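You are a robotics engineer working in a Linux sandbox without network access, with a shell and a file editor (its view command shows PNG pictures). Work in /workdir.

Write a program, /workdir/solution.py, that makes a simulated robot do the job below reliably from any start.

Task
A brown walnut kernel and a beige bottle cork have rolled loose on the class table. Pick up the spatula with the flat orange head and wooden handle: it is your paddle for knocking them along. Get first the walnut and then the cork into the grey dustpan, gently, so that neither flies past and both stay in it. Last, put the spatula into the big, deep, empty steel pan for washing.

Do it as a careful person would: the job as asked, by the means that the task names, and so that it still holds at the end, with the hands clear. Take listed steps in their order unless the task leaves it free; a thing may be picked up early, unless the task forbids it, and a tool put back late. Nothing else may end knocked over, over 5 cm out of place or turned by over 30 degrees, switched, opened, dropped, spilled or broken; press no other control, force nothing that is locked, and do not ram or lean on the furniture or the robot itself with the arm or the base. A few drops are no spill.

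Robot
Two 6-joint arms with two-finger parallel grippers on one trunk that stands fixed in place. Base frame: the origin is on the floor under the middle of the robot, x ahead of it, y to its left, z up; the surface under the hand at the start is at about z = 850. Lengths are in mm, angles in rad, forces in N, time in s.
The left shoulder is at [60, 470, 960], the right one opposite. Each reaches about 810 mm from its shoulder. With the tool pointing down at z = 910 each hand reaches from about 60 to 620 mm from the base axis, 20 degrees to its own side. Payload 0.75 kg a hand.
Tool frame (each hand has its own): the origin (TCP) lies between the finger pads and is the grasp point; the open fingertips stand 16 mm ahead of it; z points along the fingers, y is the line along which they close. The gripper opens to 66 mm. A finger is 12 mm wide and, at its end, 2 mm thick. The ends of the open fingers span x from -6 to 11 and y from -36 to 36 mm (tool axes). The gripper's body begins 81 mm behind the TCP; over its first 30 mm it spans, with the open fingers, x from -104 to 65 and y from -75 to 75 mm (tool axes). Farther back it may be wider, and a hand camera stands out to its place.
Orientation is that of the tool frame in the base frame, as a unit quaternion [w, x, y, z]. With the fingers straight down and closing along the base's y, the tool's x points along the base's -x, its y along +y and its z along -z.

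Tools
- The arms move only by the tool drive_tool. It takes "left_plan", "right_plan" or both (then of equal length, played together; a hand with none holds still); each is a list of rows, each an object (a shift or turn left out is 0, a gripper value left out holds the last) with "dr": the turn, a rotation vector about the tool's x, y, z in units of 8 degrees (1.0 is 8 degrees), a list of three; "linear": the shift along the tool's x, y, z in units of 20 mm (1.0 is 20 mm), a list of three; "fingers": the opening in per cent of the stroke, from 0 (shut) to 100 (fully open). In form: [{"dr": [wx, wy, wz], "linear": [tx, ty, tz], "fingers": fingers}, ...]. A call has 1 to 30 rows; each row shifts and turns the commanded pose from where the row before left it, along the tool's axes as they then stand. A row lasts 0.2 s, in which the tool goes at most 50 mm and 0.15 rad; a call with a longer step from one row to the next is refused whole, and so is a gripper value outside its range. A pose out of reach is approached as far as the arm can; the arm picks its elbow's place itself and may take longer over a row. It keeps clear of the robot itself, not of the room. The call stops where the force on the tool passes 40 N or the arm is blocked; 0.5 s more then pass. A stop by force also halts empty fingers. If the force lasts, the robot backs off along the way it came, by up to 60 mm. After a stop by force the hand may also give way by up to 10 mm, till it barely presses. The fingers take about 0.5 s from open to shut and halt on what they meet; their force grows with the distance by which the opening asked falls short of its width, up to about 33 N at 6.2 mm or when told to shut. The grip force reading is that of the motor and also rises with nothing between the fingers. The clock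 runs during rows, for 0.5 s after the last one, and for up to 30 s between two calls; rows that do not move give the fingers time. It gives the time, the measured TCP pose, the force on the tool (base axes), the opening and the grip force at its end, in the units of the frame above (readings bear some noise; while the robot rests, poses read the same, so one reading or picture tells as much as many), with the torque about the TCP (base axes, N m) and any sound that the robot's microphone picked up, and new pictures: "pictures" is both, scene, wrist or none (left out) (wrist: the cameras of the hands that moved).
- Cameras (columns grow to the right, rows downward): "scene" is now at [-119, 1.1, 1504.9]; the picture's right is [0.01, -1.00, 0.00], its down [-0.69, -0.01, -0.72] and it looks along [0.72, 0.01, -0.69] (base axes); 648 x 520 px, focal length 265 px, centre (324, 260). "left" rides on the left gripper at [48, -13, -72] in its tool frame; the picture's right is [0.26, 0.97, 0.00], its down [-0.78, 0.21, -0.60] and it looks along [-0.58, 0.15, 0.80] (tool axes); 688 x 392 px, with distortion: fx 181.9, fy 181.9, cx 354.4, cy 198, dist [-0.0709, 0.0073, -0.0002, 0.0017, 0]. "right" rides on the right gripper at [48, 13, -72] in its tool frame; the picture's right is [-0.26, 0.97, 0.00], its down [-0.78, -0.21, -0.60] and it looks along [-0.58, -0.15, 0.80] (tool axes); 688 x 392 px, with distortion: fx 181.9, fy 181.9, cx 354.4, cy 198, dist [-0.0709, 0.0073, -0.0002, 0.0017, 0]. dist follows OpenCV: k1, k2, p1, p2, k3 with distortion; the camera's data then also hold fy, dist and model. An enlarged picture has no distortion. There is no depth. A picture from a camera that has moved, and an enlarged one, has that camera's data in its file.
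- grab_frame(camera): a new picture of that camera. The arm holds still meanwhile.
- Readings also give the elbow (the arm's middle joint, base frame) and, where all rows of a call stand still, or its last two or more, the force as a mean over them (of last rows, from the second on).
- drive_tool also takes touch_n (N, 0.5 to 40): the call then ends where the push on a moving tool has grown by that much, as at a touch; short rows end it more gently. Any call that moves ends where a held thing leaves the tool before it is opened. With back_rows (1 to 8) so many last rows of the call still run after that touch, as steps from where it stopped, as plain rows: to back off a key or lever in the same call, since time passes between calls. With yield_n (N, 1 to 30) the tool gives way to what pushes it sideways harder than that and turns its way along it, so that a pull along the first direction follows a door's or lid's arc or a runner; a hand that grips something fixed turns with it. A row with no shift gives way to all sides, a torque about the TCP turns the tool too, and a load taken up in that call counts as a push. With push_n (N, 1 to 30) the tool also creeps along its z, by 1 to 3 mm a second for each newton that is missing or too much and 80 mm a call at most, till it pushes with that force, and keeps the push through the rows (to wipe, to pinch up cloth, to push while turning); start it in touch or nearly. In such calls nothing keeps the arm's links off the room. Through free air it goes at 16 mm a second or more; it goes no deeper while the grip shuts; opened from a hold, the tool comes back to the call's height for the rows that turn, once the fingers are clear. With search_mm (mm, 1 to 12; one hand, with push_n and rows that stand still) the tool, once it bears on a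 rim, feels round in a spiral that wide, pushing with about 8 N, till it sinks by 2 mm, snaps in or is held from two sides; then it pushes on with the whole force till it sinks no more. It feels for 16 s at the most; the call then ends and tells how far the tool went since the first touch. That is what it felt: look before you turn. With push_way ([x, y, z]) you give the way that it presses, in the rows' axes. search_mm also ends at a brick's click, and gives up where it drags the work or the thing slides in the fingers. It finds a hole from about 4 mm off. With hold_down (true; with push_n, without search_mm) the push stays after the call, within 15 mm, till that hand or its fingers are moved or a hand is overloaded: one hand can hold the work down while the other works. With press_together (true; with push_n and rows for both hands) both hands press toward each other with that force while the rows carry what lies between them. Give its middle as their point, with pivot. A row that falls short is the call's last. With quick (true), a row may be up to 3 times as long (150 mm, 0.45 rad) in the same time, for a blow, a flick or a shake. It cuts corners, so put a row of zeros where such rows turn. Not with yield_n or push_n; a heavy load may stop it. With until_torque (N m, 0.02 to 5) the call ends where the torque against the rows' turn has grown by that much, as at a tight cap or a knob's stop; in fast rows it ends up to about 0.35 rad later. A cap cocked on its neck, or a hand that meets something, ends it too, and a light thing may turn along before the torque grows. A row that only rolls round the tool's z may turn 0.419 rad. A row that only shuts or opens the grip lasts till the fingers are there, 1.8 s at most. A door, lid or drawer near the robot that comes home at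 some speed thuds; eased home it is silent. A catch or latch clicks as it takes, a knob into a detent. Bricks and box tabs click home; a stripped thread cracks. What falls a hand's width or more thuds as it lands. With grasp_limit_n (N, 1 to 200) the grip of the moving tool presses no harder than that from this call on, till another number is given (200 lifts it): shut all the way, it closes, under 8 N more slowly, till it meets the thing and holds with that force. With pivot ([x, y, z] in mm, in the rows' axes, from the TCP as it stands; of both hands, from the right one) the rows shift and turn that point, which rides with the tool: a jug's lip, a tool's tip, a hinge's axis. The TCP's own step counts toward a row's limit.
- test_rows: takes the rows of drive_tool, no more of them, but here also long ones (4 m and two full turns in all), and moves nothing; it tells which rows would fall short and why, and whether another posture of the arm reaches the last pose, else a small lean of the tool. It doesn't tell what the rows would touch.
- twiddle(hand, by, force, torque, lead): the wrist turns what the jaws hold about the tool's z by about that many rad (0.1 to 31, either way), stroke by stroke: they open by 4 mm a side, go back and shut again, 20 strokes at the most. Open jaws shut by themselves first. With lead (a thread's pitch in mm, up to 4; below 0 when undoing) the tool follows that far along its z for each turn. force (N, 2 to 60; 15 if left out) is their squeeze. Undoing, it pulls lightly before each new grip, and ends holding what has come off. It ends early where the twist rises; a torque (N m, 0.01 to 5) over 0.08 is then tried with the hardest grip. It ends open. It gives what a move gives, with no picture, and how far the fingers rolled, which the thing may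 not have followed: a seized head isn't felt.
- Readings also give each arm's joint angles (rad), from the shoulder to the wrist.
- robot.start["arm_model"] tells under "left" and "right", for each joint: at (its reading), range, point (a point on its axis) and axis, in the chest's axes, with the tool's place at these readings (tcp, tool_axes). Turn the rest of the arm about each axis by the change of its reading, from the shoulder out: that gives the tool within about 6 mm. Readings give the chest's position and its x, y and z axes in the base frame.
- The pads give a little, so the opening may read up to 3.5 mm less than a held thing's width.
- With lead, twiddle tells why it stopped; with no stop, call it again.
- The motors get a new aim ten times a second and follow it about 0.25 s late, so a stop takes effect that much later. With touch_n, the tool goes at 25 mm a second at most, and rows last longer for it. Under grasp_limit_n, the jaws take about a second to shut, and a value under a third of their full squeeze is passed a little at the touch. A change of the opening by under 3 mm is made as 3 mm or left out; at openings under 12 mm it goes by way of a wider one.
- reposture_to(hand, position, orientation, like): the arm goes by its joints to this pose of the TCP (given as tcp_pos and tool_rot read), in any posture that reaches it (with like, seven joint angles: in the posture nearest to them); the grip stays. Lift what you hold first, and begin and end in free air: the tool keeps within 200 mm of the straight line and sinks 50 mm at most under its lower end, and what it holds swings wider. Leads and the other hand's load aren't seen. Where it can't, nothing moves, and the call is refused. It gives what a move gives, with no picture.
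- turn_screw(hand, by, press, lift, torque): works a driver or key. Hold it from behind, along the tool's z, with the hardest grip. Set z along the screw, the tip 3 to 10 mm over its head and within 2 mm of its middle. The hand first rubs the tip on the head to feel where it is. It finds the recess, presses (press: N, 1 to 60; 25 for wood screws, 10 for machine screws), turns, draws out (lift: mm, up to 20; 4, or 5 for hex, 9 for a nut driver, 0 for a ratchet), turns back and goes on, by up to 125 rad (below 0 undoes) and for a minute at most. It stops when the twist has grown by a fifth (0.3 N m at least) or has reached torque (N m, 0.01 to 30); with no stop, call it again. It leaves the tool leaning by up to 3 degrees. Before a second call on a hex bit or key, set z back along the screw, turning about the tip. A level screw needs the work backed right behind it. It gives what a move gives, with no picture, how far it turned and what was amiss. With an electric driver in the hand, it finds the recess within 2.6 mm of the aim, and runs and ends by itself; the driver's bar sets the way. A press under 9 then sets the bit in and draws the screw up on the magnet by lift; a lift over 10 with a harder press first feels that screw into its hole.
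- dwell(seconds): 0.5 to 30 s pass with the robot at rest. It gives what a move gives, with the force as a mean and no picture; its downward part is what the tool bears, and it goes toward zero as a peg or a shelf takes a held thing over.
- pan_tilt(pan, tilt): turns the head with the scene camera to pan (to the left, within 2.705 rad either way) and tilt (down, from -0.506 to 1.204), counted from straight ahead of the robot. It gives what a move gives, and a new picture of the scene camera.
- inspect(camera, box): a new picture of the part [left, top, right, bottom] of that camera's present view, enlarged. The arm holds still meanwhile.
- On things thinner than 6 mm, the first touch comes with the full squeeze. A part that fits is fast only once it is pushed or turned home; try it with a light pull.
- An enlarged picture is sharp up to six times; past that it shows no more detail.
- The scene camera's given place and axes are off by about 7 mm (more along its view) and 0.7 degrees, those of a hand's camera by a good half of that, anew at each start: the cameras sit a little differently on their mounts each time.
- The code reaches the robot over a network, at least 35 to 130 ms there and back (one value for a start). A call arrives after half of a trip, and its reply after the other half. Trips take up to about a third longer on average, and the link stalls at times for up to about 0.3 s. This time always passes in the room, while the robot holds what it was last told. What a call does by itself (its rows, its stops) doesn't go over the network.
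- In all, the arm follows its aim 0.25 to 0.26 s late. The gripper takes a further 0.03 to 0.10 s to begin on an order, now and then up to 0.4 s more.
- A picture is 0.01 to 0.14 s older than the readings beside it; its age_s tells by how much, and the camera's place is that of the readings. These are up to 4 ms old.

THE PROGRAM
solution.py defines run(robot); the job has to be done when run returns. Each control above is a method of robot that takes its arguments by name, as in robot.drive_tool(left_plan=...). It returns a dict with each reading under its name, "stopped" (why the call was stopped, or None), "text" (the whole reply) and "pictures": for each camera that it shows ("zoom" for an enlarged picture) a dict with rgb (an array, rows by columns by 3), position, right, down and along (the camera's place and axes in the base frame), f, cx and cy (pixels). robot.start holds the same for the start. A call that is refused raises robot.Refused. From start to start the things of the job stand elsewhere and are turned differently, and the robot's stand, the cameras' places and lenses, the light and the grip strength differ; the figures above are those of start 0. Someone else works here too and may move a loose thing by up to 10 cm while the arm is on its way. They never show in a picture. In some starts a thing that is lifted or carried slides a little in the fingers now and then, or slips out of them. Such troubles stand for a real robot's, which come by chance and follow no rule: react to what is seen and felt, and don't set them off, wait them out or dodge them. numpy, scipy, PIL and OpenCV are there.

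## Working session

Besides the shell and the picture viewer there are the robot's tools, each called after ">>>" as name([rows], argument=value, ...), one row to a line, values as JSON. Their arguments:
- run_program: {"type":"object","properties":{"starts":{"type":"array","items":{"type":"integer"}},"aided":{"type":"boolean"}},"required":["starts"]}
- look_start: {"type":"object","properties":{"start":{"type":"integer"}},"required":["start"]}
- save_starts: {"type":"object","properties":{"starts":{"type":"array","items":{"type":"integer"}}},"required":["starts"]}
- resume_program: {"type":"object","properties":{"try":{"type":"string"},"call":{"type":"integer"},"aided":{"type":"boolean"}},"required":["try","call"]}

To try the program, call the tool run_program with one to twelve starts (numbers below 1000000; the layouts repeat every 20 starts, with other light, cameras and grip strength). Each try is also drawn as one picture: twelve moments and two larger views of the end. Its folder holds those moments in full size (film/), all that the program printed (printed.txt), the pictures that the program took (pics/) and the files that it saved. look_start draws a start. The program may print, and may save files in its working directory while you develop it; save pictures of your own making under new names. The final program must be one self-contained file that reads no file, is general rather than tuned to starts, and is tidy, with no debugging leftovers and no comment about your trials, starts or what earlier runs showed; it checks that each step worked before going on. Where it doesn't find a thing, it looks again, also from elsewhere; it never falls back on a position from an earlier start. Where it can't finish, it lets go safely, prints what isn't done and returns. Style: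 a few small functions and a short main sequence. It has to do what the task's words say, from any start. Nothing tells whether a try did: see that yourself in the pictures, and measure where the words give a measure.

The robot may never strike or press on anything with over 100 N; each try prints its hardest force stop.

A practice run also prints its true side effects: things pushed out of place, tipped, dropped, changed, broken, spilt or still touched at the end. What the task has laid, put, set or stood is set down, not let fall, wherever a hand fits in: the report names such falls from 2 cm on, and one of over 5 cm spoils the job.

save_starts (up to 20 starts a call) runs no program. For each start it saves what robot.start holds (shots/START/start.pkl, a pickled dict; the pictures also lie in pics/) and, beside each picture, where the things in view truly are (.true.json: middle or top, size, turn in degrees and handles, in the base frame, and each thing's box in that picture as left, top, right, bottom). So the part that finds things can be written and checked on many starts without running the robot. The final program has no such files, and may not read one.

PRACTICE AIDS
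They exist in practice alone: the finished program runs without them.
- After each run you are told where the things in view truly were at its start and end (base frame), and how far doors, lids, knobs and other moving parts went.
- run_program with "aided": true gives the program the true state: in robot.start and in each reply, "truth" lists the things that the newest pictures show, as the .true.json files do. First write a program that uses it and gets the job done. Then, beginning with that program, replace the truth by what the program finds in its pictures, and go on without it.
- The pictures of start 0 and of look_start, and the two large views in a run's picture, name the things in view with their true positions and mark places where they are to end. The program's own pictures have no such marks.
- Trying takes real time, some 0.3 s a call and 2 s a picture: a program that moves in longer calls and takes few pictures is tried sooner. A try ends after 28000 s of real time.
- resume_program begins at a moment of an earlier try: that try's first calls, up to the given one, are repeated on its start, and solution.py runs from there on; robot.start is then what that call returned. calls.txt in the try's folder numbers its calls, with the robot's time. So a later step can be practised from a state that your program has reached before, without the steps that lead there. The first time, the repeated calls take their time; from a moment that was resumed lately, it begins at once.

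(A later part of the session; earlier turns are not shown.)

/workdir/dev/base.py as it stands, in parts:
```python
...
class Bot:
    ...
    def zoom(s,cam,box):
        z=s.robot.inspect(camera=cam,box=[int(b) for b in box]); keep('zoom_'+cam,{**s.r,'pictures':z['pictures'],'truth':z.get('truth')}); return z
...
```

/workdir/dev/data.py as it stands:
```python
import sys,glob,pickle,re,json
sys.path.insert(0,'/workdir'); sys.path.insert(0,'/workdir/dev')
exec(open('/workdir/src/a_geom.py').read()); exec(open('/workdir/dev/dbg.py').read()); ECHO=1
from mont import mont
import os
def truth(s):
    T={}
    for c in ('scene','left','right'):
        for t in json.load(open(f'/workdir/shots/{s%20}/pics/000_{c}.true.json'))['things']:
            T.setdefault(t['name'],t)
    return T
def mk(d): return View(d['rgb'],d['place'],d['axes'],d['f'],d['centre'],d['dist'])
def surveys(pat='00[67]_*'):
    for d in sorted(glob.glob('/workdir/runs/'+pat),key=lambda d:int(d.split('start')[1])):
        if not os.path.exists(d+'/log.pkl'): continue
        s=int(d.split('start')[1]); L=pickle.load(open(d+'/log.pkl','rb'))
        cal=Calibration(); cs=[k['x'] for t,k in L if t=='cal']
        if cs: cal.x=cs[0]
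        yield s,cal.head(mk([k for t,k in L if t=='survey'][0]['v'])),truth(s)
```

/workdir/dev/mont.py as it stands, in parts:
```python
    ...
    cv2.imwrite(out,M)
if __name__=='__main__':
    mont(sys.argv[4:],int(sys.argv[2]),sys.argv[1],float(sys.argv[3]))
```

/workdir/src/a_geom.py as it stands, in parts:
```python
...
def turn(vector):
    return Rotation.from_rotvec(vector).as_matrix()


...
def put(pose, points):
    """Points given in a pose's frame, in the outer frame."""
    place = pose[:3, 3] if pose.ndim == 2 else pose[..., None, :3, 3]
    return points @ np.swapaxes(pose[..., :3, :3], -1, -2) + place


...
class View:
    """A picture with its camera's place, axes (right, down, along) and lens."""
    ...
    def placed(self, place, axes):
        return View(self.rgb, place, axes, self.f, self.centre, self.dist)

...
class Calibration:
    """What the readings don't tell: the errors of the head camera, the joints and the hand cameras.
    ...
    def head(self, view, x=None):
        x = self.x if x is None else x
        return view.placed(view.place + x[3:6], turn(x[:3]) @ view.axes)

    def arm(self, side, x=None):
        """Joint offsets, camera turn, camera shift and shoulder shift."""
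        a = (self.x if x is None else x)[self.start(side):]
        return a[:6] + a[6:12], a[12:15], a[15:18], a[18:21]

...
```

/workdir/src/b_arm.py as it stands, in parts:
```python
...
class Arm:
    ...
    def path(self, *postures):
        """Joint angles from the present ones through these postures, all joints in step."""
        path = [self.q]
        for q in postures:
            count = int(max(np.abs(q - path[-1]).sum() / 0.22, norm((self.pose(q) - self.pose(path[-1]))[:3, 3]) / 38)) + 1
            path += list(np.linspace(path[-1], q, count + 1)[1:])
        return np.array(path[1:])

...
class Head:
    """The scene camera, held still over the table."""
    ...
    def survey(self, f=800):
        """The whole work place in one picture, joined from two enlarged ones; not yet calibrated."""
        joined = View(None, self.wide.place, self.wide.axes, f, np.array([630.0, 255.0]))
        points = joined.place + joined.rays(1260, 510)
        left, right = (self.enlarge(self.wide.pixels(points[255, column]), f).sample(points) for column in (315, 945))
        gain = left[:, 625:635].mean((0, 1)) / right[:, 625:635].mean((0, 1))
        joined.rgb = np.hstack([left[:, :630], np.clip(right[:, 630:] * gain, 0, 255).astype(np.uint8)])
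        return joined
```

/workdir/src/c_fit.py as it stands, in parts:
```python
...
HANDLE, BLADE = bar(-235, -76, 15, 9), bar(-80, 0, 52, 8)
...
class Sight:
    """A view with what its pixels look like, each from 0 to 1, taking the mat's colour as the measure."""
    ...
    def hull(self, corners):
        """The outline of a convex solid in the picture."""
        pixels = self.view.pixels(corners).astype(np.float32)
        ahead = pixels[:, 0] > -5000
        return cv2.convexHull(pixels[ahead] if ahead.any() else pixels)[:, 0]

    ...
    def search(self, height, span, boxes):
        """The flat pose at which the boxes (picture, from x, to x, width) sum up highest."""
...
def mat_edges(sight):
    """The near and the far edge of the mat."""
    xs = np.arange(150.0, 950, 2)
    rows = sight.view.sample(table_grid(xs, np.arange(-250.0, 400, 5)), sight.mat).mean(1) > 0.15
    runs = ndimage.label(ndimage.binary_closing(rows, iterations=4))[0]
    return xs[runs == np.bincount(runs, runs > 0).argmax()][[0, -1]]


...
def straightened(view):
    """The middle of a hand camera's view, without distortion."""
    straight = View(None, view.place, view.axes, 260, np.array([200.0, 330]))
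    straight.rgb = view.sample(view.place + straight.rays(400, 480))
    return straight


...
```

```bash
cd /workdir && grep -v -E "things |travel|dustpan 0.[1-9]| pan 0\.|fit \[" runs/010_start121/debug.txt | cut -c1-200 | sed -e 's/cerr \[[^]]*\]//' | head -190
```

```text
    6 #5 SCENE dp [536.  277.8] 0 (537 290 32 y180 t0) pan [ 492.  -249.5] 90 (500 -250 50 y-90 t0) sp (array([338.1, -31. ]), -175) (341 -27 5 y-175 t0)
    6 #5        walnut [352.5 103.7] in dp [ -11.3 -174.9] (359 110 4 y-174 t23) cork [443.9  74.5] in dp [  80.2 -203.7] (450 80 14 y-180 t0)
   13 #7 sight left 186 212 5.9
   18 #9 sight left 164 175 3.1
   32 #12 sight left 156 169 2.8
   43 #16 SCENE dp [534.1 273.5] 0 (537 290 32 y180 t0) pan [ 490.5 -252.9] -90 (500 -250 50 y-90 t0) sp (array([336.5, -34.5]), -175) (341 -27 5 y-175 t0)
   43 #16        walnut [350.9  99.8] in dp [ -11.3 -174.1] (359 110 4 y-174 t23) cork [442.   70.6] in dp [  79.9 -203.1] (450 80 14 y-180 t0)
   43 #16 shift 0 [587. 928.]
   43 #16 shift 40 [527. 786.]
   43 #16 shift 80 [527. 650.]
   43 #16 shift 120 [603. 565.]
   43 #16 relay 0.91
   60 #18 sight right 154 169 4.8
   66 #20 sight right 205 219 5.1
   79 #23 sight right 148 153 1.6
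   90 #27 SCENE dp [536.7 279.1] 0 (537 290 32 y180 t0) pan [ 496.4 -249.5] 90 (500 -250 50 y-90 t0) sp (array([340.8, -30.9]), -175) (341 -27 5 y-175 t0)
   90 #27        walnut [354.1 103.9] in dp [ -11.7 -174.5] (359 110 4 y-174 t23) cork [446.  75.] in dp [  80.1 -203.8] (450 80 14 y-180 t0)
   90 #27 relay 0.92
  106 #30 sight right 77 81 2.6
  106 #30 take 0.28 [-2.1  1.7  0. ] 2.19
  106 #30 TROUBLE the spatula isn't where it was
  119 #34 SCENE dp [537.  279.5] 0 (537 290 32 y180 t0) pan [ 263.3 -152.6] -3 (500 -250 50 y-90 t0) sp None (341 -27 5 y-175 t0)
  119 #34        walnut [354.6 103.8] in dp [ -11.7 -174.9] (359 110 4 y-174 t23) cork [446.5  74.6] in dp [  80.  -204.4] (450 80 14 y-180 t0)
  125 #36 sight left 82 83 5.2
  128 #38 sight left 142 149 0.9
  128 #38 TROUBLE there is no way to pass the spatula to the other hand
  133 #41 SCENE dp [537.4 283.4] 0 (537 290 32 y180 t0) pan [ 497.8 -247.1] 90 (500 -250 50 y-90 t0) sp (array([341.5, -29.1]), -175) (341 -27 5 y-175 t0)
  133 #41        walnut [354.9 106.8] in dp [ -12.2 -175.4] (359 110 4 y-174 t23) cork [447.3  77.8] in dp [  80. -205.] (450 80 14 y-180 t0)
  133 #41 relay 0.92
  148 #44 sight right 76 85 1.3
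  148 #44 take 0.32 [-1.   1.6  0. ] 1.13
  157 #53 gripped 14.8 [-0.6  1.   1.4]
  174 #58 sight right 12 12 0.8
  178 #62     release tip [ 293.2 -326.2] low 2.0 true 0  W (359 110 4 y-174 t23) C (450 80 14 y-180 t0) D (537 290 32 y180 t0)
  186 #67 TROUBLE the dustpan wasn't found
  186 #69 SCENE dp [537.4 283.4] 0 (537 290 32 y180 t0) pan [ 498.2 -247.3] 90 (500 -250 50 y-90 t0) sp (array([ 293.9, -206. ]), -90) (292 -206 5 y-90 t0)
  186 #69        walnut [355.2 106.7] in dp [ -12.1 -175.3] (359 110 4 y-174 t23) cork [447.7  77.7] in dp [  80.2 -205. ] (450 80 14 y-180 t0)
  195 #71 sight left 49 63 6.1
  195 #71 take 0.79 [0.2 1.  0. ] 0.47
  202 #78 gripped 14.8 [0.9 1.  0.2]
  211 #81 seat angle 56.0 pad [-194.9   -0.4    4.1] match 0.97 gap 14.8
  211 #83 SCENE dp [537.7 284.8] 0 (537 290 32 y180 t0) pan [ 499.8 -248.6] -90 (500 -250 50 y-90 t0) sp None (439 659 204 y87 t38)
  211 #83        walnut [355.2 106.8] in dp [ -12.  -176.9] (359 110 4 y-174 t23) cork [448.3  78.1] in dp [  81.  -206.1] (450 80 14 y-180 t0)
  211 #83 PUSH walnut [360.4  74.7] [-4.5  8.9] 102.44 depth -inf -inf
  221 #85 sight left 163 171 0.7
  225 #89     down walnut tip [362.4  74.2] low 5.3 true 2  W (359 110 4 y-174 t23) C (450 80 14 y-180 t0) D (537 290 32 y180 t0)
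  232 #95     d-999 walnut tip [312.7 165.9] low 5.4 true 1  W (323 187 6 y-146 t32) C (450 80 14 y-180 t0) D (537 290 32 y180 t0)
  241 #99 seat angle 50.9 pad [-201.7   -1.     5.3] match 0.89 gap 14.7
  241 #101 SCENE dp [538.  284.7] 0 (537 290 32 y180 t0) pan [ 499.9 -248.8] -90 (500 -250 50 y-90 t0) sp None (445 664 189 y86 t43)
  241 #101        walnut [319.8 181. ] in dp [ -47.2 -102.6] (323 186 4 y-152 t23) cork [448.6  78.1] in dp [  81.  -206.1] (450 80 14 y-180 t0)
  241 #101 PUSH walnut [306.1 153.2] [4.4 9. ] 57.72 depth -inf -inf
  249 #103 sight left 201 212 2.0
  256 #111     down walnut tip [306.5 153.9] low 5.3 true 5  W (323 186 4 y-153 t23) C (450 80 14 y-180 t0) D (537 290 32 y180 t0)
  260 #115     d-999 walnut tip [332.  204.5] low 4.5 true 3  W (337 219 5 y150 t16) C (450 80 14 y-180 t0) D (537 290 32 y180 t0)
  267 #119 seat angle 50.3 pad [-206.3   -0.8    5.1] match 0.9 gap 14.7
  267 #121 SCENE dp [537.9 284.9] 0 (537 290 32 y180 t0) pan [ 499.9 -248.7] -90 (500 -250 50 y-90 t0) sp None (444 662 191 y86 t44)
  267 #121        walnut [334.5 216.7] in dp [-32.2 -67.3] (336 220 5 y150 t18) cork [448.4  78.3] in dp [  81.1 -206.2] (450 80 14 y-180 t0)
  267 #121 PUSH walnut [303.5 216.5] [10.  0.] 153.0 depth -59.2 93.8
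  279 #124 sight left 167 182 2.8
  284 #129     down walnut tip [302.9 215.4] low 5.3 true 9  W (336 220 5 y150 t18) C (450 80 14 y-180 t0) D (537 290 32 y180 t0)
  286 #132     d-31 walnut tip [331.2 214.1] low 4.4 true 8  W (347 219 5 y141 t20) C (450 80 14 y-180 t0) D (537 290 32 y180 t0)
  287 #134     d-25 walnut tip [338.5 216.7] low 4.8 true 8  W (353 218 5 y133 t19) C (450 80 14 y-180 t0) D (537 290 32 y180 t0)
  288 #136     d-19 walnut tip [340.2 214.8] low 3.2 true 6  W (355 218 5 y126 t19) C (450 80 14 y-180 t0) D (537 290 32 y180 t0)
  289 #138     d-13 walnut tip [349.6 217.2] low 5.7 true 9  W (360 218 6 y96 t16) C (450 80 14 y-180 t0) D (540 291 32 y-179 t0)
  289 #139 FLICK
  291 #141     flicked walnut tip [365. 217.] low 27.1 true 30  W (359 218 5 y84 t19) C (450 80 14 y-180 t0) D (540 291 32 y-179 t0)
  300 #145 seat angle 42.4 pad [-207.    -1.4    4.9] match 0.9 gap 14.8
  300 #147 SCENE dp [540.6 286.2] 2 (540 291 32 y-179 t0) pan [ 500.5 -248.7] -90 (500 -250 50 y-90 t0) sp None (447 655 181 y86 t51)
  300 #147        walnut [357.7 213.3] in dp [-13.4 -67.6] (359 218 5 y84 t19) cork [448.7  78.3] in dp [  73.7 -205.1] (450 80 14 y-180 t0)
  300 #147 PUSH walnut [326.7 212.4] [10.   0.3] 133.0 depth -40.39 92.61
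  312 #150 sight left 188 207 1.9
  317 #154     down walnut tip [325.7 213.6] low 5.0 true 9  W (359 218 5 y83 t19) C (450 80 14 y-180 t0) D (540 291 32 y-179 t0)
  318 #156     d-34 walnut tip [332.8 213.8] low 3.3 true 7  W (359 218 5 y84 t19) C (450 80 14 y-180 t0) D (540 291 32 y-179 t0)
  319 #158     d-28 walnut tip [337.8 211.7] low 3.4 true 7  W (359 218 5 y84 t19) C (450 80 14 y-180 t0) D (540 291 32 y-179 t0)
  320 #160     d-22 walnut tip [344.9 214.6] low 4.2 true 8  W (359 218 5 y84 t19) C (450 80 14 y-180 t0) D (540 291 32 y-179 t0)
  321 #162     d-16 walnut tip [349.9 213.4] low 3.5 true 7  W (359 218 5 y84 t19) C (450 80 14 y-180 t0) D (540 291 32 y-179 t0)
  322 #164     d-10 walnut tip [356.4 212.1] low 5.2 true 9  W (362 217 5 y88 t22) C (450 80 14 y-180 t0) D (541 291 32 y-178 t0)
  324 #166     d-4 walnut tip [362.1 213.2] low 5.9 true 9  W (367 216 8 y95 t40) C (450 80 14 y-180 t0) D (543 292 32 y-178 t0)
  324 #167 FLICK
  325 #169     flicked walnut tip [381.1 213.4] low 30.7 true 35  W (363 215 5 y90 t19) C (450 80 14 y-180 t0) D (543 292 32 y-178 t0)
  339 #173 seat angle 39.3 pad [-207.2   -1.6    4.6] match 0.9 gap 14.8
  339 #175 SCENE dp [543.4 288. ] 3 (543 292 32 y-178 t0) pan [ 500.6 -248.6] -90 (500 -250 50 y-90 t0) sp None (445 651 179 y86 t53)
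  339 #175        walnut [361.7 210.8] in dp [-13.8 -68. ] (363 215 5 y90 t19) cork [448.6  78.4] in dp [  66.3 -204.6] (450 80 14 y-180 t0)
  339 #175 PUSH walnut [330.8 209.2] [10.   0.5] 133.0 depth -40.8 92.2
  355 #178 sight left 204 217 2.0
  359 #182     down walnut tip [330.5 209.1] low 4.4 true 7  W (363 215 5 y90 t19) C (450 80 14 y-180 t0) D (543 292 32 y-178 t0)
  360 #184     d-35 walnut tip [336.4 210.6] low 2.3 true 5  W (363 215 5 y90 t19) C (450 80 14 y-180 t0) D (543 292 32 y-178 t0)
  361 #186     d-29 walnut tip [344.1 211.1] low 2.7 true 6  W (363 215 5 y90 t19) C (450 80 14 y-180 t0) D (543 292 32 y-178 t0)
  362 #188     d-23 walnut tip [349.1 210.3] low 3.5 true 7  W (363 215 5 y90 t19) C (450 80 14 y-180 t0) D (543 292 32 y-178 t0)
  364 #190     d-17 walnut tip [353.6 210.2] low 5.9 true 8  W (363 215 5 y90 t19) C (450 80 14 y-180 t0) D (543 292 32 y-178 t0)
  365 #192     d-11 walnut tip [359.5 211. ] low 5.7 true 8  W (364 215 4 y87 t20) C (450 80 14 y-180 t0) D (543 292 32 y-178 t0)
  366 #194     d-5 walnut tip [366.6 210.4] low 5.6 true 8  W (366 214 4 y89 t22) C (450 80 14 y-180 t0) D (544 293 32 y-177 t0)
  367 #196     d9 walnut tip [380.4 210.9] low 7.3 true 10  W (376 213 5 y82 t17) C (450 80 14 y-180 t0) D (544 293 32 y-177 t0)
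  367 #197 FLICK
  369 #199     flicked walnut tip [402.3 210.2] low 33.0 true 36  W (377 213 6 y81 t16) C (450 80 14 y-180 t0) D (544 293 32 y-177 t0)
  384 #204 seat angle 42.1 pad [-207.    -1.5    4.5] match 0.91 gap 14.8
  384 #206 SCENE dp [544.9 288.6] 3 (544 293 32 y-177 t0) pan [ 500.3 -248.5] -90 (500 -250 50 y-90 t0) sp None (445 655 182 y86 t50)
  384 #206        walnut [377.1 212.3] in dp [ -0.7 -65.9] (377 213 6 y81 t16) cork [448.6  78.4] in dp [  62.5 -203.9] (450 80 14 y-180 t0)
  384 #206 PUSH walnut [346.2 210.4] [10.   0.6] 123.0 depth -27.68 95.32
  400 #209 sight left 187 208 0.8
  405 #213     down walnut tip [344.5 210.6] low 3.9 true 6  W (377 213 6 y81 t16) C (450 80 14 y-180 t0) D (544 293 32 y-177 t0)
  406 #215     d-22 walnut tip [351.9 211.9] low 5.5 true 8  W (377 213 6 y81 t17) C (450 80 14 y-180 t0) D (544 293 32 y-177 t0)
  407 #217     d-16 walnut tip [358.4 209.3] low 5.0 true 7  W (380 213 6 y84 t15) C (450 80 14 y-180 t0) D (544 293 32 y-177 t0)
  408 #219     d-10 walnut tip [364.5 209.2] low 5.0 true 8  W (386 213 7 y83 t13) C (450 80 14 y-180 t0) D (544 293 32 y-177 t0)
  410 #221     d-4 walnut tip [370.2 210.1] low 7.0 true 9  W (391 213 8 y83 t13) C (450 80 14 y-180 t0) D (544 293 32 y-177 t0)
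  411 #223     d10 walnut tip [383.8 211.7] low 7.7 true 10  W (405 214 10 y83 t13) C (450 80 14 y-180 t0) D (545 293 32 y-177 t0)
  412 #225     d24 walnut tip [396.8 212.5] low 8.7 true 11  W (418 215 12 y86 t14) C (450 80 14 y-180 t0) D (545 292 32 y-177 t0)
  414 #227     d38 walnut tip [411.6 213.1] low 12.9 true 15  W (432 215 9 y88 t18) C (450 80 14 y-180 t0) D (545 292 32 y-177 t0)
  415 #229     d52 walnut tip [424.4 215.8] low 11.8 true 14  W (445 216 9 y88 t18) C (450 80 14 y-180 t0) D (545 292 32 y-177 t0)
  416 #231     d66 walnut tip [439.3 216.2] low 11.6 true 13  W (460 217 9 y88 t18) C (450 80 14 y-180 t0) D (545 292 32 y-177 t0)
  418 #233     d80 walnut tip [453.2 218.1] low 9.0 true 10  W (473 218 9 y88 t18) C (450 80 14 y-180 t0) D (545 292 32 y-177 t0)
  419 #235     d94 walnut tip [468.8 220.4] low 8.1 true 10  W (489 220 9 y88 t18) C (450 80 14 y-180 t0) D (545 292 32 y-177 t0)
  420 #237     d95 walnut tip [469.2 220.4] low 8.5 true 10  W (489 220 9 y88 t18) C (450 80 14 y-180 t0) D (545 292 32 y-177 t0)
  437 #244 seat angle 37.9 pad [-207.4   -1.7    4.8] match 0.89 gap 14.8
  437 #246 SCENE dp [545.6 287.2] 4 (545 292 32 y-177 t0) pan [ 500.2 -248.5] -90 (500 -250 50 y-90 t0) sp None (447 654 174 y85 t54)
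  437 #246        walnut [490.2 218.1] in dp [111.9 -65.5] (489 220 9 y88 t18) cork [448.5  78.4] in dp [  61.5 -202.3] (450 80 14 y-180 t0)
  437 #246 PUSH cork [477.9  65.9] [-9.2  3.9] 124.8 depth -inf -inf
  455 #250 sight left 158 167 1.8
  464 #260     down cork tip [479.5  68.7] low 6.2 true 0  W (489 220 9 y88 t18) C (450 80 14 y-180 t0) D (545 292 32 y-177 t0)
  472 #267     d-999 cork tip [362.7 115. ] low 4.4 true 0  W (490 220 9 y88 t18) C (373 119 16 y-173 t1) D (545 292 32 y-177 t0)
  490 #273 seat angle 11.3 pad [-136.6  -18.6   -5.1] match 0.08 gap 14.8
  490 #275 SCENE dp [546.3 287.2] 4 (545 292 32 y-177 t0) pan [ 501.1 -249. ] -90 (500 -250 50 y-90 t0) sp None (444 626 155 y84 t72)
  490 #275        walnut [491.3 217.8] in dp [112.  -65.6] (490 220 9 y88 t18) cork [373.5 117.3] in dp [ -12.1 -158.1] (374 119 15 y-174 t0)
  490 #275 PUSH cork [403.  104.9] [-9.2  3.9] 57.72 depth -inf -inf
  509 #279 sight left 200 222 0.1
  513 #283     down cork tip [404.4 107.3] low 4.3 true 5  W (490 220 9 y88 t18) C (374 119 15 y-174 t0) D (545 292 32 y-177 t0)
  517 #287     d-999 cork tip [350.  127.5] low 5.3 true 6  W (490 220 9 y88 t18) C (374 119 15 y-174 t0) D (545 291 32 y-177 t0)
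  535 #293 seat angle 28.2 pad [-205.   -13.6    6.3] match 0.97 gap 14.8
  535 #295 SCENE dp [546.3 287.2] 4 (545 291 32 y-177 t0) pan [ 501.1 -249. ] -90 (500 -250 50 y-90 t0) sp None (445 643 155 y85 t65)
  535 #295        walnut [491.  217.6] in dp [111.7 -65.8] (490 220 9 y88 t18) cork [373.5 117.3] in dp [ -12.3 -158. ] (374 119 15 y-174 t0)
  535 #295 relay 0.1
  545 #297 sight left 52 54 2.6
  549 #301     release tip [685.7 100.9] low 1.3 true 0  W (490 220 9 y88 t18) C (374 119 15 y-174 t0) D (545 291 32 y-177 t0)
  558 #306 SCENE dp [546.  287.2] 4 (545 291 32 y-177 t0) pan [ 501.  -248.7] -90 (500 -250 50 y-90 t0) sp (array([591.2,  65.8]), 17) (590 67 5 y17 t0)
  558 #306        walnut [490.6 217.6] in dp [111.6 -65.8] (490 220 9 y88 t18) cork [373.4 117.7] in dp [ -11.9 -157.7] (374 119 15 y-174 t0)
  558 #306 shift 0 [669.]
  558 #306 shift 40 [591.]
  558 #306 shift 80 [608.]
  558 #306 shift 120 [645.]
  571 #308 sight left 65 67 1.5
  571 #308 take 0.9 [-0.8  0.7  0. ] 0.84
  581 #317 gripped 14.7 [-1.5  0.3  0.2]
  588 #320 seat angle 41.4 pad [-192.6   -1.4    5.3] match 0.89 gap 14.7
  588 #322 SCENE dp [545.8 287.1] 4 (545 291 32 y-177 t0) pan [ 501.  -248.8] -90 (500 -250 50 y-90 t0) sp None (438 642 189 y87 t52)
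  588 #322        walnut [490.8 217.4] in dp [112. -66.] (490 219 9 y88 t18) cork [373.4 117.8] in dp [ -11.7 -157.6] (374 119 15 y-173 t0)
  588 #322 PUSH cork [390.9  89.1] [-7.5  6.6] 55.43 depth -inf -inf
  603 #325 sight left 173 188 1.1
  608 #329     down cork tip [392.1  89.5] low 3.7 true 7  W (490 219 9 y88 t18) C (374 119 15 y-173 t0) D (545 291 32 y-177 t0)
  612 #333     d-999 cork tip [350.6 125.7] low 10.6 true 13  W (489 219 9 y88 t18) C (345 156 15 y-138 t0) D (545 291 32 y-177 t0)
  624 #338 seat angle 37.4 pad [-193.    -1.7    5.6] match 0.92 gap 14.7
  624 #340 SCENE dp [545.4 286.8] 4 (545 291 32 y-177 t0) pan [ 501.  -248.6] -90 (500 -250 50 y-90 t0) sp None (444 640 187 y86 t55)
  624 #340        walnut [489.7 217.2] in dp [111.5 -66.1] (489 219 9 y88 t18) cork [342.6 154.6] in dp [ -39.1 -119.5] (343 157 15 y-138 t0)
  624 #340 PUSH cork [344.6 122.6] [-0.6 10. ] 103.0 depth -inf -inf
  633 #342 sight left 217 224 1.8
  639 #348     down cork tip [344.9 122.8] low 3.6 true 6  W (489 219 9 y88 t18) C (343 157 15 y-138 t0) D (545 291 32 y-177 t0)
  646 #354     d-999 cork tip [338.3 225.1] low 5.2 true 7  W (489 219 9 y88 t18) C (341 244 15 y-155 t0) D (545 290 32 y-177 t0)
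  653 #358 seat angle 35.1 pad [-201.2   -1.5    5.5] match 0.92 gap 14.7
  653 #360 SCENE dp [545.1 286.6] 4 (545 290 32 y-177 t0) pan [ 500.9 -248.5] -90 (500 -250 50 y-90 t0) sp None (444 642 178 y85 t57)
  653 #360        walnut [489.8 217.3] in dp [111.9 -65.7] (489 219 9 y88 t18) cork [339.4 241.6] in dp [-36.7 -32. ] (341 244 15 y-156 t0)
  653 #360 PUSH cork [307.4 239.6] [10.   0.6] 153.0 depth -64.71 88.29
  666 #363 sight left 221 240 0.3
  672 #369     down cork tip [307.1 241. ] low 3.7 true 1  W (489 219 9 y88 t18) C (341 244 15 y-156 t0) D (545 290 32 y-177 t0)
  676 #373     d-30 cork tip [343.5 241.8] low 5.7 true 3  W (489 219 9 y88 t18) C (351 244 15 y-154 t0) D (545 290 32 y-177 t0)
  676 #375     d-24 cork tip [349.2 242.1] low 4.2 true 2  W (489 219 9 y88 t18) C (357 245 15 y-149 t0) D (545 290 32 y-177 t0)
  678 #377     d-18 cork tip [352.6 240.9] low 3.4 true 1  W (489 219 9 y88 t18) C (360 244 15 y-150 t0) D (545 290 32 y-177 t0)
  679 #379     d-12 cork tip [359.8 240.9] low 4.9 true 3  W (492 219 9 y88 t18) C (366 244 16 y-150 t2) D (547 291 32 y-176 t0)
  679 #380 FLICK
  680 #382     flicked cork tip [379.4 242.1] low 28.4 true 26  W (494 219 9 y89 t18) C (392 246 14 y-92 t87) D (549 292 32 y-176 t0)
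  693 #386 seat angle 32.1 pad [-203.9   -2.     5.7] match 0.89 gap 14.8
  693 #388 SCENE dp [549.8 287.9] 4 (549 292 32 y-176 t0) pan [ 500.9 -248.5] -90 (500 -250 50 y-90 t0) sp None (447 640 172 y86 t60)
  693 #388        walnut [495.4 217.8] in dp [111.9 -65.8] (494 219 9 y89 t18) cork [390.4 244.4] in dp [  9.2 -31.3] (392 246 14 y-91 t87)
  693 #388 relay 0.49
  703 #390 sight left 48 50 2.0
  707 #394     release tip [684.2  99.1] low 1.4 true 0  W (494 219 9 y89 t18) C (392 246 14 y-91 t87) D (549 292 32 y-176 t0)
  715 #399 SCENE dp [549.8 287.9] 4 (549 292 32 y-176 t0) pan [ 500.9 -248.5] -90 (500 -250 50 y-90 t0) sp (array([569.8,  64.5]), 13) (570 66 5 y13 t0)
  715 #399        walnut [495.6 218. ] in dp [112.1 -65.6] (494 219 9 y89 t18) cork [390.3 244.4] in dp [  9.1 -31.3] (392 246 14 y-91 t87)
  715 #399 shift 0 [210.]
  715 #399 shift 40 [286.]
  715 #399 shift 80 [369.]
  715 #399 shift 120 [462.]
  727 #401 sight left 68 77 1.6
  727 #401 take 0.94 [ 2.3 -0.3  0. ] 2.33
  733 #405 gripped 14.8 [0.6 1.3 1.9]
  740 #408 seat angle 58.8 pad [-191.4   -0.8    3.1] match 0.97 gap 14.8
  740 #410 SCENE dp [549.9 288.1] 4 (549 292 32 y-176 t0) pan [ 500.9 -248.7] -90 (500 -250 50 y-90 t0) sp None (442 659 204 y87 t35)
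  740 #410        walnut [495.2 218.1] in dp [111.6 -65.6] (494 220 9 y89 t18) cork [390.3 244.5] in dp [  9.1 -31.4] (392 247 14 y-91 t87)
  740 #410 PUSH cork [358.4 242.1] [10.   0.8] 113.0 depth -18.9 94.1
  752 #413 sight left 138 151 0.7
  757 #417     down cork tip [359. 241.] low 5.6 true 8  W (494 220 9 y89 t18) C (392 247 14 y-91 t87) D (549 292 32 y-176 t0)
  758 #419     d-13 cork tip [364.6 246.2] low 5.1 true 7  W (494 220 9 y89 t18) C (392 247 14 y-91 t87) D (549 292 32 y-176 t0)
```

```bash
cd /workdir && cat dev/lib.py; cat > dev/t_fail.py <<'E'
import sys; sys.path.insert(0,'dev')
from lib import *
import json,pickle,glob
from PIL import Image
def load(p):
    d=json.load(open(p[:-4]+'.json')); d['rgb']=np.array(Image.open(p).convert('RGB')); return d
r='runs/010_start120/'
L=pickle.load(open(r+'log.pkl','rb'))
cal=Calibration(); cal.x=[k for t,k in L if t=='sight'][-1]['x']
class R:
    def __init__(s): s.it=iter([r+'pics/020_zoom.png',r+'pics/021_zoom.png'])
    def pan_tilt(s,**k): return {'pictures':{'scene':load(r+'pics/003_scene.png')}}
    def inspect(s,**k): print(k); return {'pictures':{'zoom':load(next(s.it))}}
h=Head(R(),cal); v=h.survey(); Image.fromarray(v.rgb).save('v/a.png')
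s=Sight(cal.head(v)); print(mat_edges(s))
n,f=mat_edges(s)
print(s.search(5, (n-60,f), [(s.dark, 0, 45, 240), (-0.7 * s.dark, -30, 125, 270), (s.grey, 45, 200, 240),(-0.5 * s.grey, 0, 200, 300)]))
E
python3 dev/t_fail.py; grep -n -B3 -A3 "dustpan 0.0" runs/010_start121/debug.txt | cut -c1-150 | tail -30
```

```text
exec(open('/workdir/dev/data.py').read())
for f in ('b_arm','c_fit','d_plan'): exec(compile(open(f'/workdir/src/{f}.py').read(),f'/workdir/src/{f}.py','exec'))
import time
def yaw(P): return np.degrees(np.arctan2(P[1,0],P[0,0]))
def wrap(a,p=360): return (a+p/2)%p-p/2
def fake_arm(side):
    a=Arm.__new__(Arm); a.side=side; a.calibration=Calibration(); a.q=rad([20,10,80,0,90,70]); return a
def true_scene(s):
    T=truth(s); sc=Scene.__new__(Scene); m=T['baking mat']['centre'] if 'baking mat' in T else [650,0]
    sc.near,sc.far=m[0]-250,m[0]+250
    t=T['dustpan']; sc.dustpan=frame(lifted(np.array(t['centre'])+171.5*heading(rad(t['yaw']))),turn_z(rad(t['yaw']+180)))
    t=T['deep steel pan']; sc.pan=frame(lifted(t['centre']),turn_z(rad(t['yaw'])))
    t=T['dough spatula']; sc.spatula=frame(lifted(np.array(t['centre'])+117.5*heading(rad(t['yaw'])),4.5),turn_z(rad(t['yaw'])))
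    sc.things={'walnut':lifted(T['walnut kernel']['centre']),'cork':lifted(T['bottle cork']['centre'])}
    return sc
{'camera': 'scene', 'box': [91, 165, 327, 354]}
{'camera': 'scene', 'box': [320, 165, 556, 354]}
[298. 792.]
[[   0.4    0.9    0.   789.4]
 [  -0.9    0.4    0.  -620.9]
 [   0.     0.     1.   851. ]
 [   0.     0.     0.     1. ]]
401-  825 #478 dustpan 0.19
402-  825 #478 TROUBLE the dustpan wasn't found
403-  825 #479 seat angle 104.0 pad [-77.1  -8.1 -40.9] match 0.46 gap 14.9
404:  825 #481 dustpan 0.05
405-  825 #481 TROUBLE the dustpan wasn't found
406-  825 #482 seat angle 108.6 pad [-81.2  -8.5 -43.9] match 0.38 gap 14.9
407-  825 #484 dustpan 0.19
--
413-  825 #490 dustpan 0.18
414-  825 #490 TROUBLE the dustpan wasn't found
415-  825 #491 seat angle 102.4 pad [-76.   -8.1 -40.5] match 0.46 gap 14.9
416:  825 #493 dustpan 0.05
417-  825 #493 TROUBLE the dustpan wasn't found
418-  825 #493 END real 2934
```

View /workdir/v/a.png

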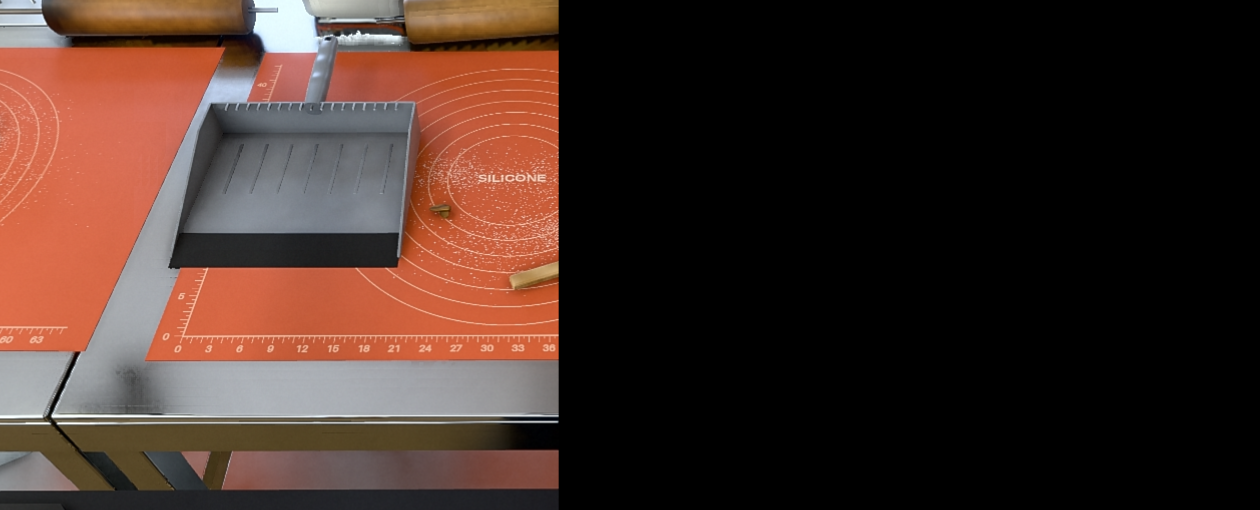

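```bash
cd /workdir && tail -50 runs/010_start121/debug.txt | cut -c1-200 | head -36; ls runs/010_start121/pics | tail -12
```

```text
  780 #445 dustpan 0.64
  780 #445 pan 0.52
  780 #445 things cork [(1084, 0.13, 0.0, 1.3), (336, 0.47, 0.0, 3.5), (1087, 0.0, 0.51, 4.0)]
  780 #445 things walnut [(336, 0.47, 0.0, 2.6), (348, 0.0, 0.33, 6.1), (224, 0.0, 0.46, 6.7)]
  780 #445 SCENE dp [550.8 288.7] 4 (550 293 32 y-176 t0) pan [ 501.  -248.7] -90 (500 -250 50 y-90 t0) sp None (444 660 202 y87 t37)
  780 #445        walnut [496.5 217.4] in dp [111.7 -66.9] (496 220 9 y89 t18) cork [484.6 252.2] in dp [102.6 -31.2] (487 254 16 y-72 t97)
  780 #445 relay 0.95
  780 #445 travel left [ 72.  46.  51. -39.  82.  93.] [0.73, 0.23, 0.27, 0.3, 0.35]
  788 #447 sight left 102 106 1.5
  793 #451     release tip [545.6  31.4] low 1.5 true 2 cerr [ 4.1 -1.1 -1.3] W (496 220 9 y89 t18) C (487 254 15 y-72 t97) D (550 293 32 y-176 t0)
  796 #453 travel left [-20.  10.  67.   0. 103.  70.] [0.25, 0.24, 0.28, 0.31, 0.35]
  801 #456 dustpan 0.64
  801 #456 pan 0.51
  801 #456 fit [0.95, 0.13, 0.08]
  801 #456 fit [0.96, 0.48, 1.0]
  801 #456 things cork [(1084, 0.13, 0.0, 1.3), (339, 0.47, 0.0, 3.4), (463, 0.0, 0.33, 3.7)]
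  801 #456 things walnut [(339, 0.47, 0.0, 2.6), (347, 0.0, 0.33, 6.1), (463, 0.0, 0.33, 6.1)]
  801 #456 SCENE dp [550.9 288.9] 4 (550 293 32 y-176 t0) pan [ 501.  -248.6] -90 (500 -250 50 y-90 t0) sp (array([429.2,   0.4]), 16) (428 2 5 y15 t0)
  801 #456        walnut [496.6 217.3] in dp [111.8 -67.2] (496 220 9 y89 t18) cork [484.4 252.3] in dp [102.4 -31.3] (487 254 16 y-72 t97)
  801 #456 travel right [55. 42. 52.  3. 87. 42.] [1.9, 0.22, 0.25, 0.27, 0.29]
  809 #458 sight right 131 142 0.2
  809 #458 fit [0.95, 0.4, 0.01]
  809 #458 take 0.96 [ 0.8 -0.4  0. ] 0.78
  819 #467 gripped 14.9 [ 0.5 -0.5 -2.2]
  820 #468 travel right [-20.  10.  67.   0. 103.  70.] [2.28, 0.22, 0.25, 0.26, 0.29]
  825 #470 seat angle 94.3 pad [-70.   -7.5 -38. ] match 0.51 gap 14.9
  825 #472 dustpan 0.12
  825 #472 TROUBLE the dustpan wasn't found
  825 #473 seat angle 103.8 pad [-77.5  -8.3 -42.7] match 0.4 gap 14.9
  825 #475 dustpan 0.18
  825 #475 TROUBLE the dustpan wasn't found
  825 #476 seat angle 109.5 pad [-82.1  -8.3 -44.8] match 0.33 gap 14.9
  825 #478 dustpan 0.19
  825 #478 TROUBLE the dustpan wasn't found
  825 #479 seat angle 104.0 pad [-77.1  -8.1 -40.9] match 0.46 gap 14.9
  825 #481 dustpan 0.05
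535_right.json
535_right.png
536_zoom.json
536_zoom.png
537_zoom.json
537_zoom.png
538_right.json
538_right.png
539_zoom.json
539_zoom.png
540_zoom.json
540_zoom.png
```

```bash
cd /workdir && python3 - <<'E'
from PIL import Image
import numpy as np,glob
for r in ('120','121','125','129'):
    fs=sorted(glob.glob(f'runs/010_start{r}/pics/*zoom.png'))
    out=[]
    for f in fs:
        a=np.array(Image.open(f).convert('RGB'))
        z=(a.sum(-1)<6).mean()
        if z>0.05: out.append((f[-12:-9],a.shape,round(z,2)))
    print(r,len(fs),out)
ims=[Image.open(f'runs/010_start120/pics/{n}_zoom.png').convert('RGB') for n in ('020','021','022','024')]
W=Image.new('RGB',(1296,1040))
for k,i in enumerate(ims): W.paste(i,((k%2)*648,(k//2)*520)); print(i.size)
W.resize((972,780)).save('v/a.png')
E
cat runs/010_start120/pics/020_zoom.json | head -c 700
```

```text
120 8 []
121 115 []
125 54 []
129 63 []
(648, 520)
(648, 520)
(648, 520)
(648, 520)
{"position": [-123.5, 0.0, 1497.5], "right": [-0.0005, -1.0, 0.0], "down": [-0.7529, 0.0004, -0.6582], "along": [0.6582, -0.0003, -0.7529], "f": 798.5, "cx": 639.8, "cy": 261.4, "age_s": 0.032}
```

View /workdir/v/a.png

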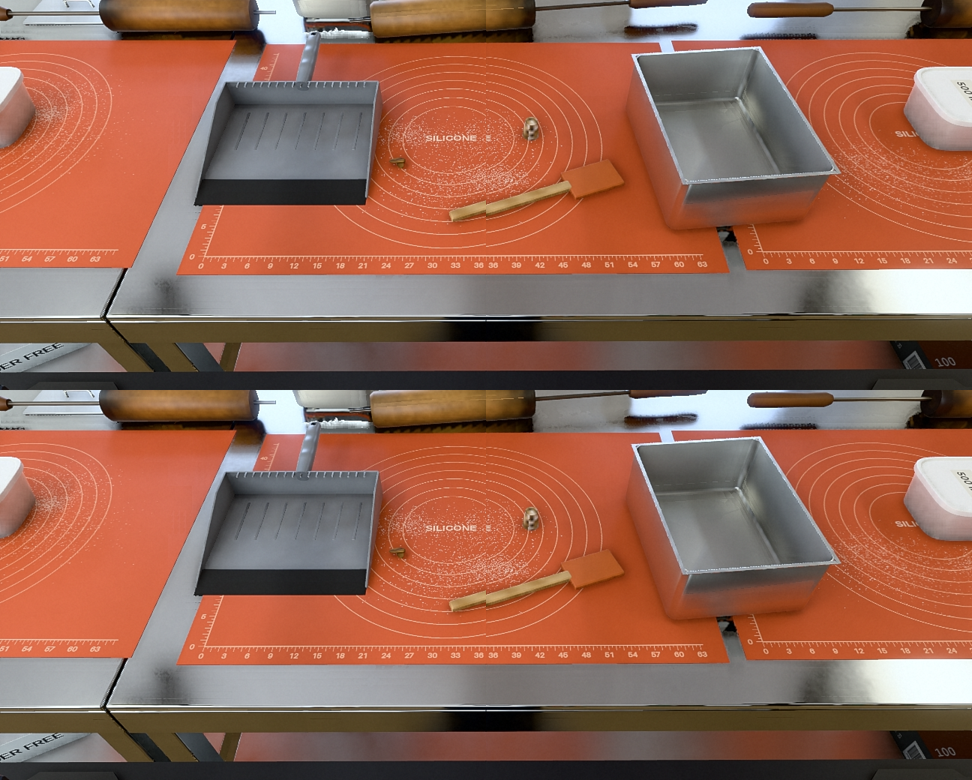

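```bash
cd /workdir && sed -i 's/points = joined.place + joined.rays(1260, 510)/points = joined.place + 1000 * joined.rays(1260, 510)/' src/b_arm.py && cat dev/data.py dev/mont.py && cat > dev/t_seat2.py <<'E'
import sys; sys.path.insert(0,'dev')
from lib import *
import pickle
from PIL import Image
def seats(r):
    for t,k in pickle.load(open(r+'/log.pkl','rb')):
        if t=='seat':
            cal=Calibration(); cal.x=k['x']; _,tilt,shift,_=cal.arm(k['side']); v=View(**k['v'])
            yield k,v.placed(v.place+shift,turn(tilt)@v.axes)
if __name__=='__main__':
  ims=[]
  for r,ns in (('runs/010_start129',(270,)),('runs/010_start121',(470,273,293))):
    for k,v in seats(r):
        if k['n'] in ns:
            s=Sight(straightened(v)); im=s.view.rgb.copy()
            for S,c in ((k['before'],(0,0,255)),(k['seat'],(0,255,0))):
                for b in (HANDLE,BLADE): cv2.polylines(im,[s.hull(put(S,b)).round().astype(np.int32)],True,c,1)
            ims.append(np.vstack([im,np.dstack([s.brown*255]*3).astype(np.uint8)]))
  Image.fromarray(np.hstack(ims)).resize((1200,720)).save('v/a.png')
E
python3 dev/t_seat2.py; python3 -c "
from PIL import Image
fs=['runs/010_start121/dv_030_take.png','runs/010_start121/dv_044_take.png','runs/010_start129/dv_274_pan.png','runs/010_start129/dv_288_washed.png']
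W=Image.new('RGB',(1600,480))
for k,f in enumerate(fs): W.paste(Image.open(f),(400*k,0))
W.save('v/b.png')"
```

```text
import sys,glob,pickle,re,json
sys.path.insert(0,'/workdir'); sys.path.insert(0,'/workdir/dev')
exec(open('/workdir/src/a_geom.py').read()); exec(open('/workdir/dev/dbg.py').read()); ECHO=1
from mont import mont
import os
def truth(s):
    T={}
    for c in ('scene','left','right'):
        for t in json.load(open(f'/workdir/shots/{s%20}/pics/000_{c}.true.json'))['things']:
            T.setdefault(t['name'],t)
    return T
def mk(d): return View(d['rgb'],d['place'],d['axes'],d['f'],d['centre'],d['dist'])
def surveys(pat='00[67]_*'):
    for d in sorted(glob.glob('/workdir/runs/'+pat),key=lambda d:int(d.split('start')[1])):
        if not os.path.exists(d+'/log.pkl'): continue
        s=int(d.split('start')[1]); L=pickle.load(open(d+'/log.pkl','rb'))
        cal=Calibration(); cs=[k['x'] for t,k in L if t=='cal']
        if cs: cal.x=cs[0]
        yield s,cal.head(mk([k for t,k in L if t=='survey'][0]['v'])),truth(s)
import sys,cv2,numpy as np
def mont(ims,cols,out,scale=1.0):
    ims=[cv2.imread(i) if isinstance(i,str) else i for i in ims]
    ims=[cv2.resize(i,None,fx=scale,fy=scale,interpolation=cv2.INTER_AREA if scale<1 else cv2.INTER_CUBIC) if scale!=1 else i for i in ims]
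    h=max(i.shape[0] for i in ims); w=max(i.shape[1] for i in ims)
    rows=(len(ims)+cols-1)//cols
    M=np.zeros((rows*h,cols*w,3),np.uint8)
    for k,i in enumerate(ims):
        if i.ndim==2: i=np.dstack([i]*3)
        M[k//cols*h:k//cols*h+i.shape[0],k%cols*w:k%cols*w+i.shape[1]]=i
    cv2.imwrite(out,M)
if __name__=='__main__':
    mont(sys.argv[4:],int(sys.argv[2]),sys.argv[1],float(sys.argv[3]))
```

View /workdir/v/a.png

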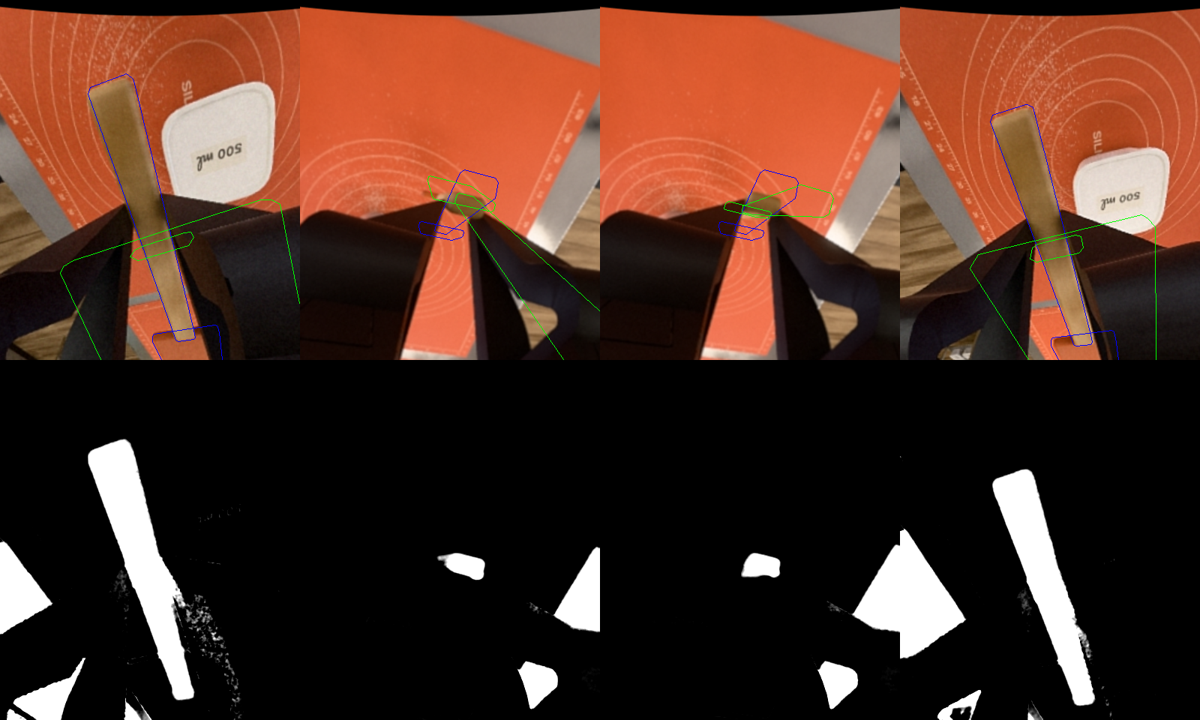

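View /workdir/v/b.png

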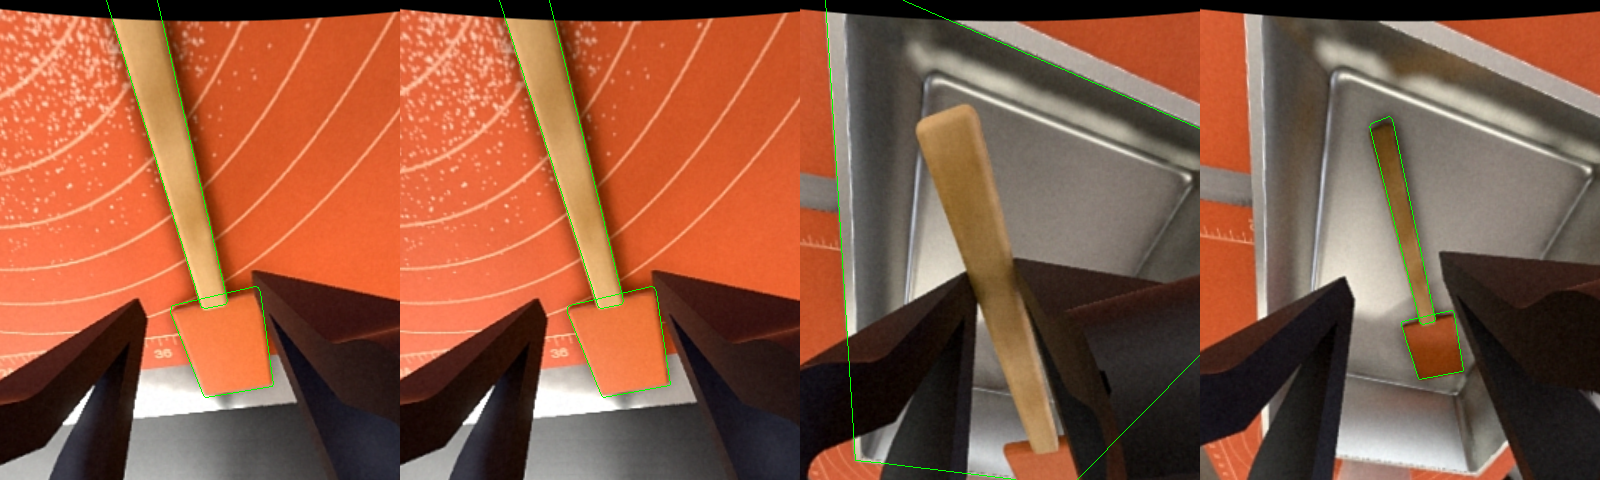

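```bash
cd /workdir && cat > dev/t_ph.py <<'E'
import sys; sys.path.insert(0,'dev')
from lib import *
import pickle
from PIL import Image
L=pickle.load(open('runs/010_start129/log.pkl','rb'))
k=[k for t,k in L if t=='scene'][9]
cal=Calibration(); cal.x=k['x']; v=cal.head(View(**k['v'])); s=Sight(v)
Image.fromarray(np.vstack([v.rgb,np.dstack([s.brown*255,s.brown*s.rich*255,s.mat*120]).astype(np.uint8)])).save('v/a.png')
E
python3 dev/t_ph.py
```

```text
(no output)
```

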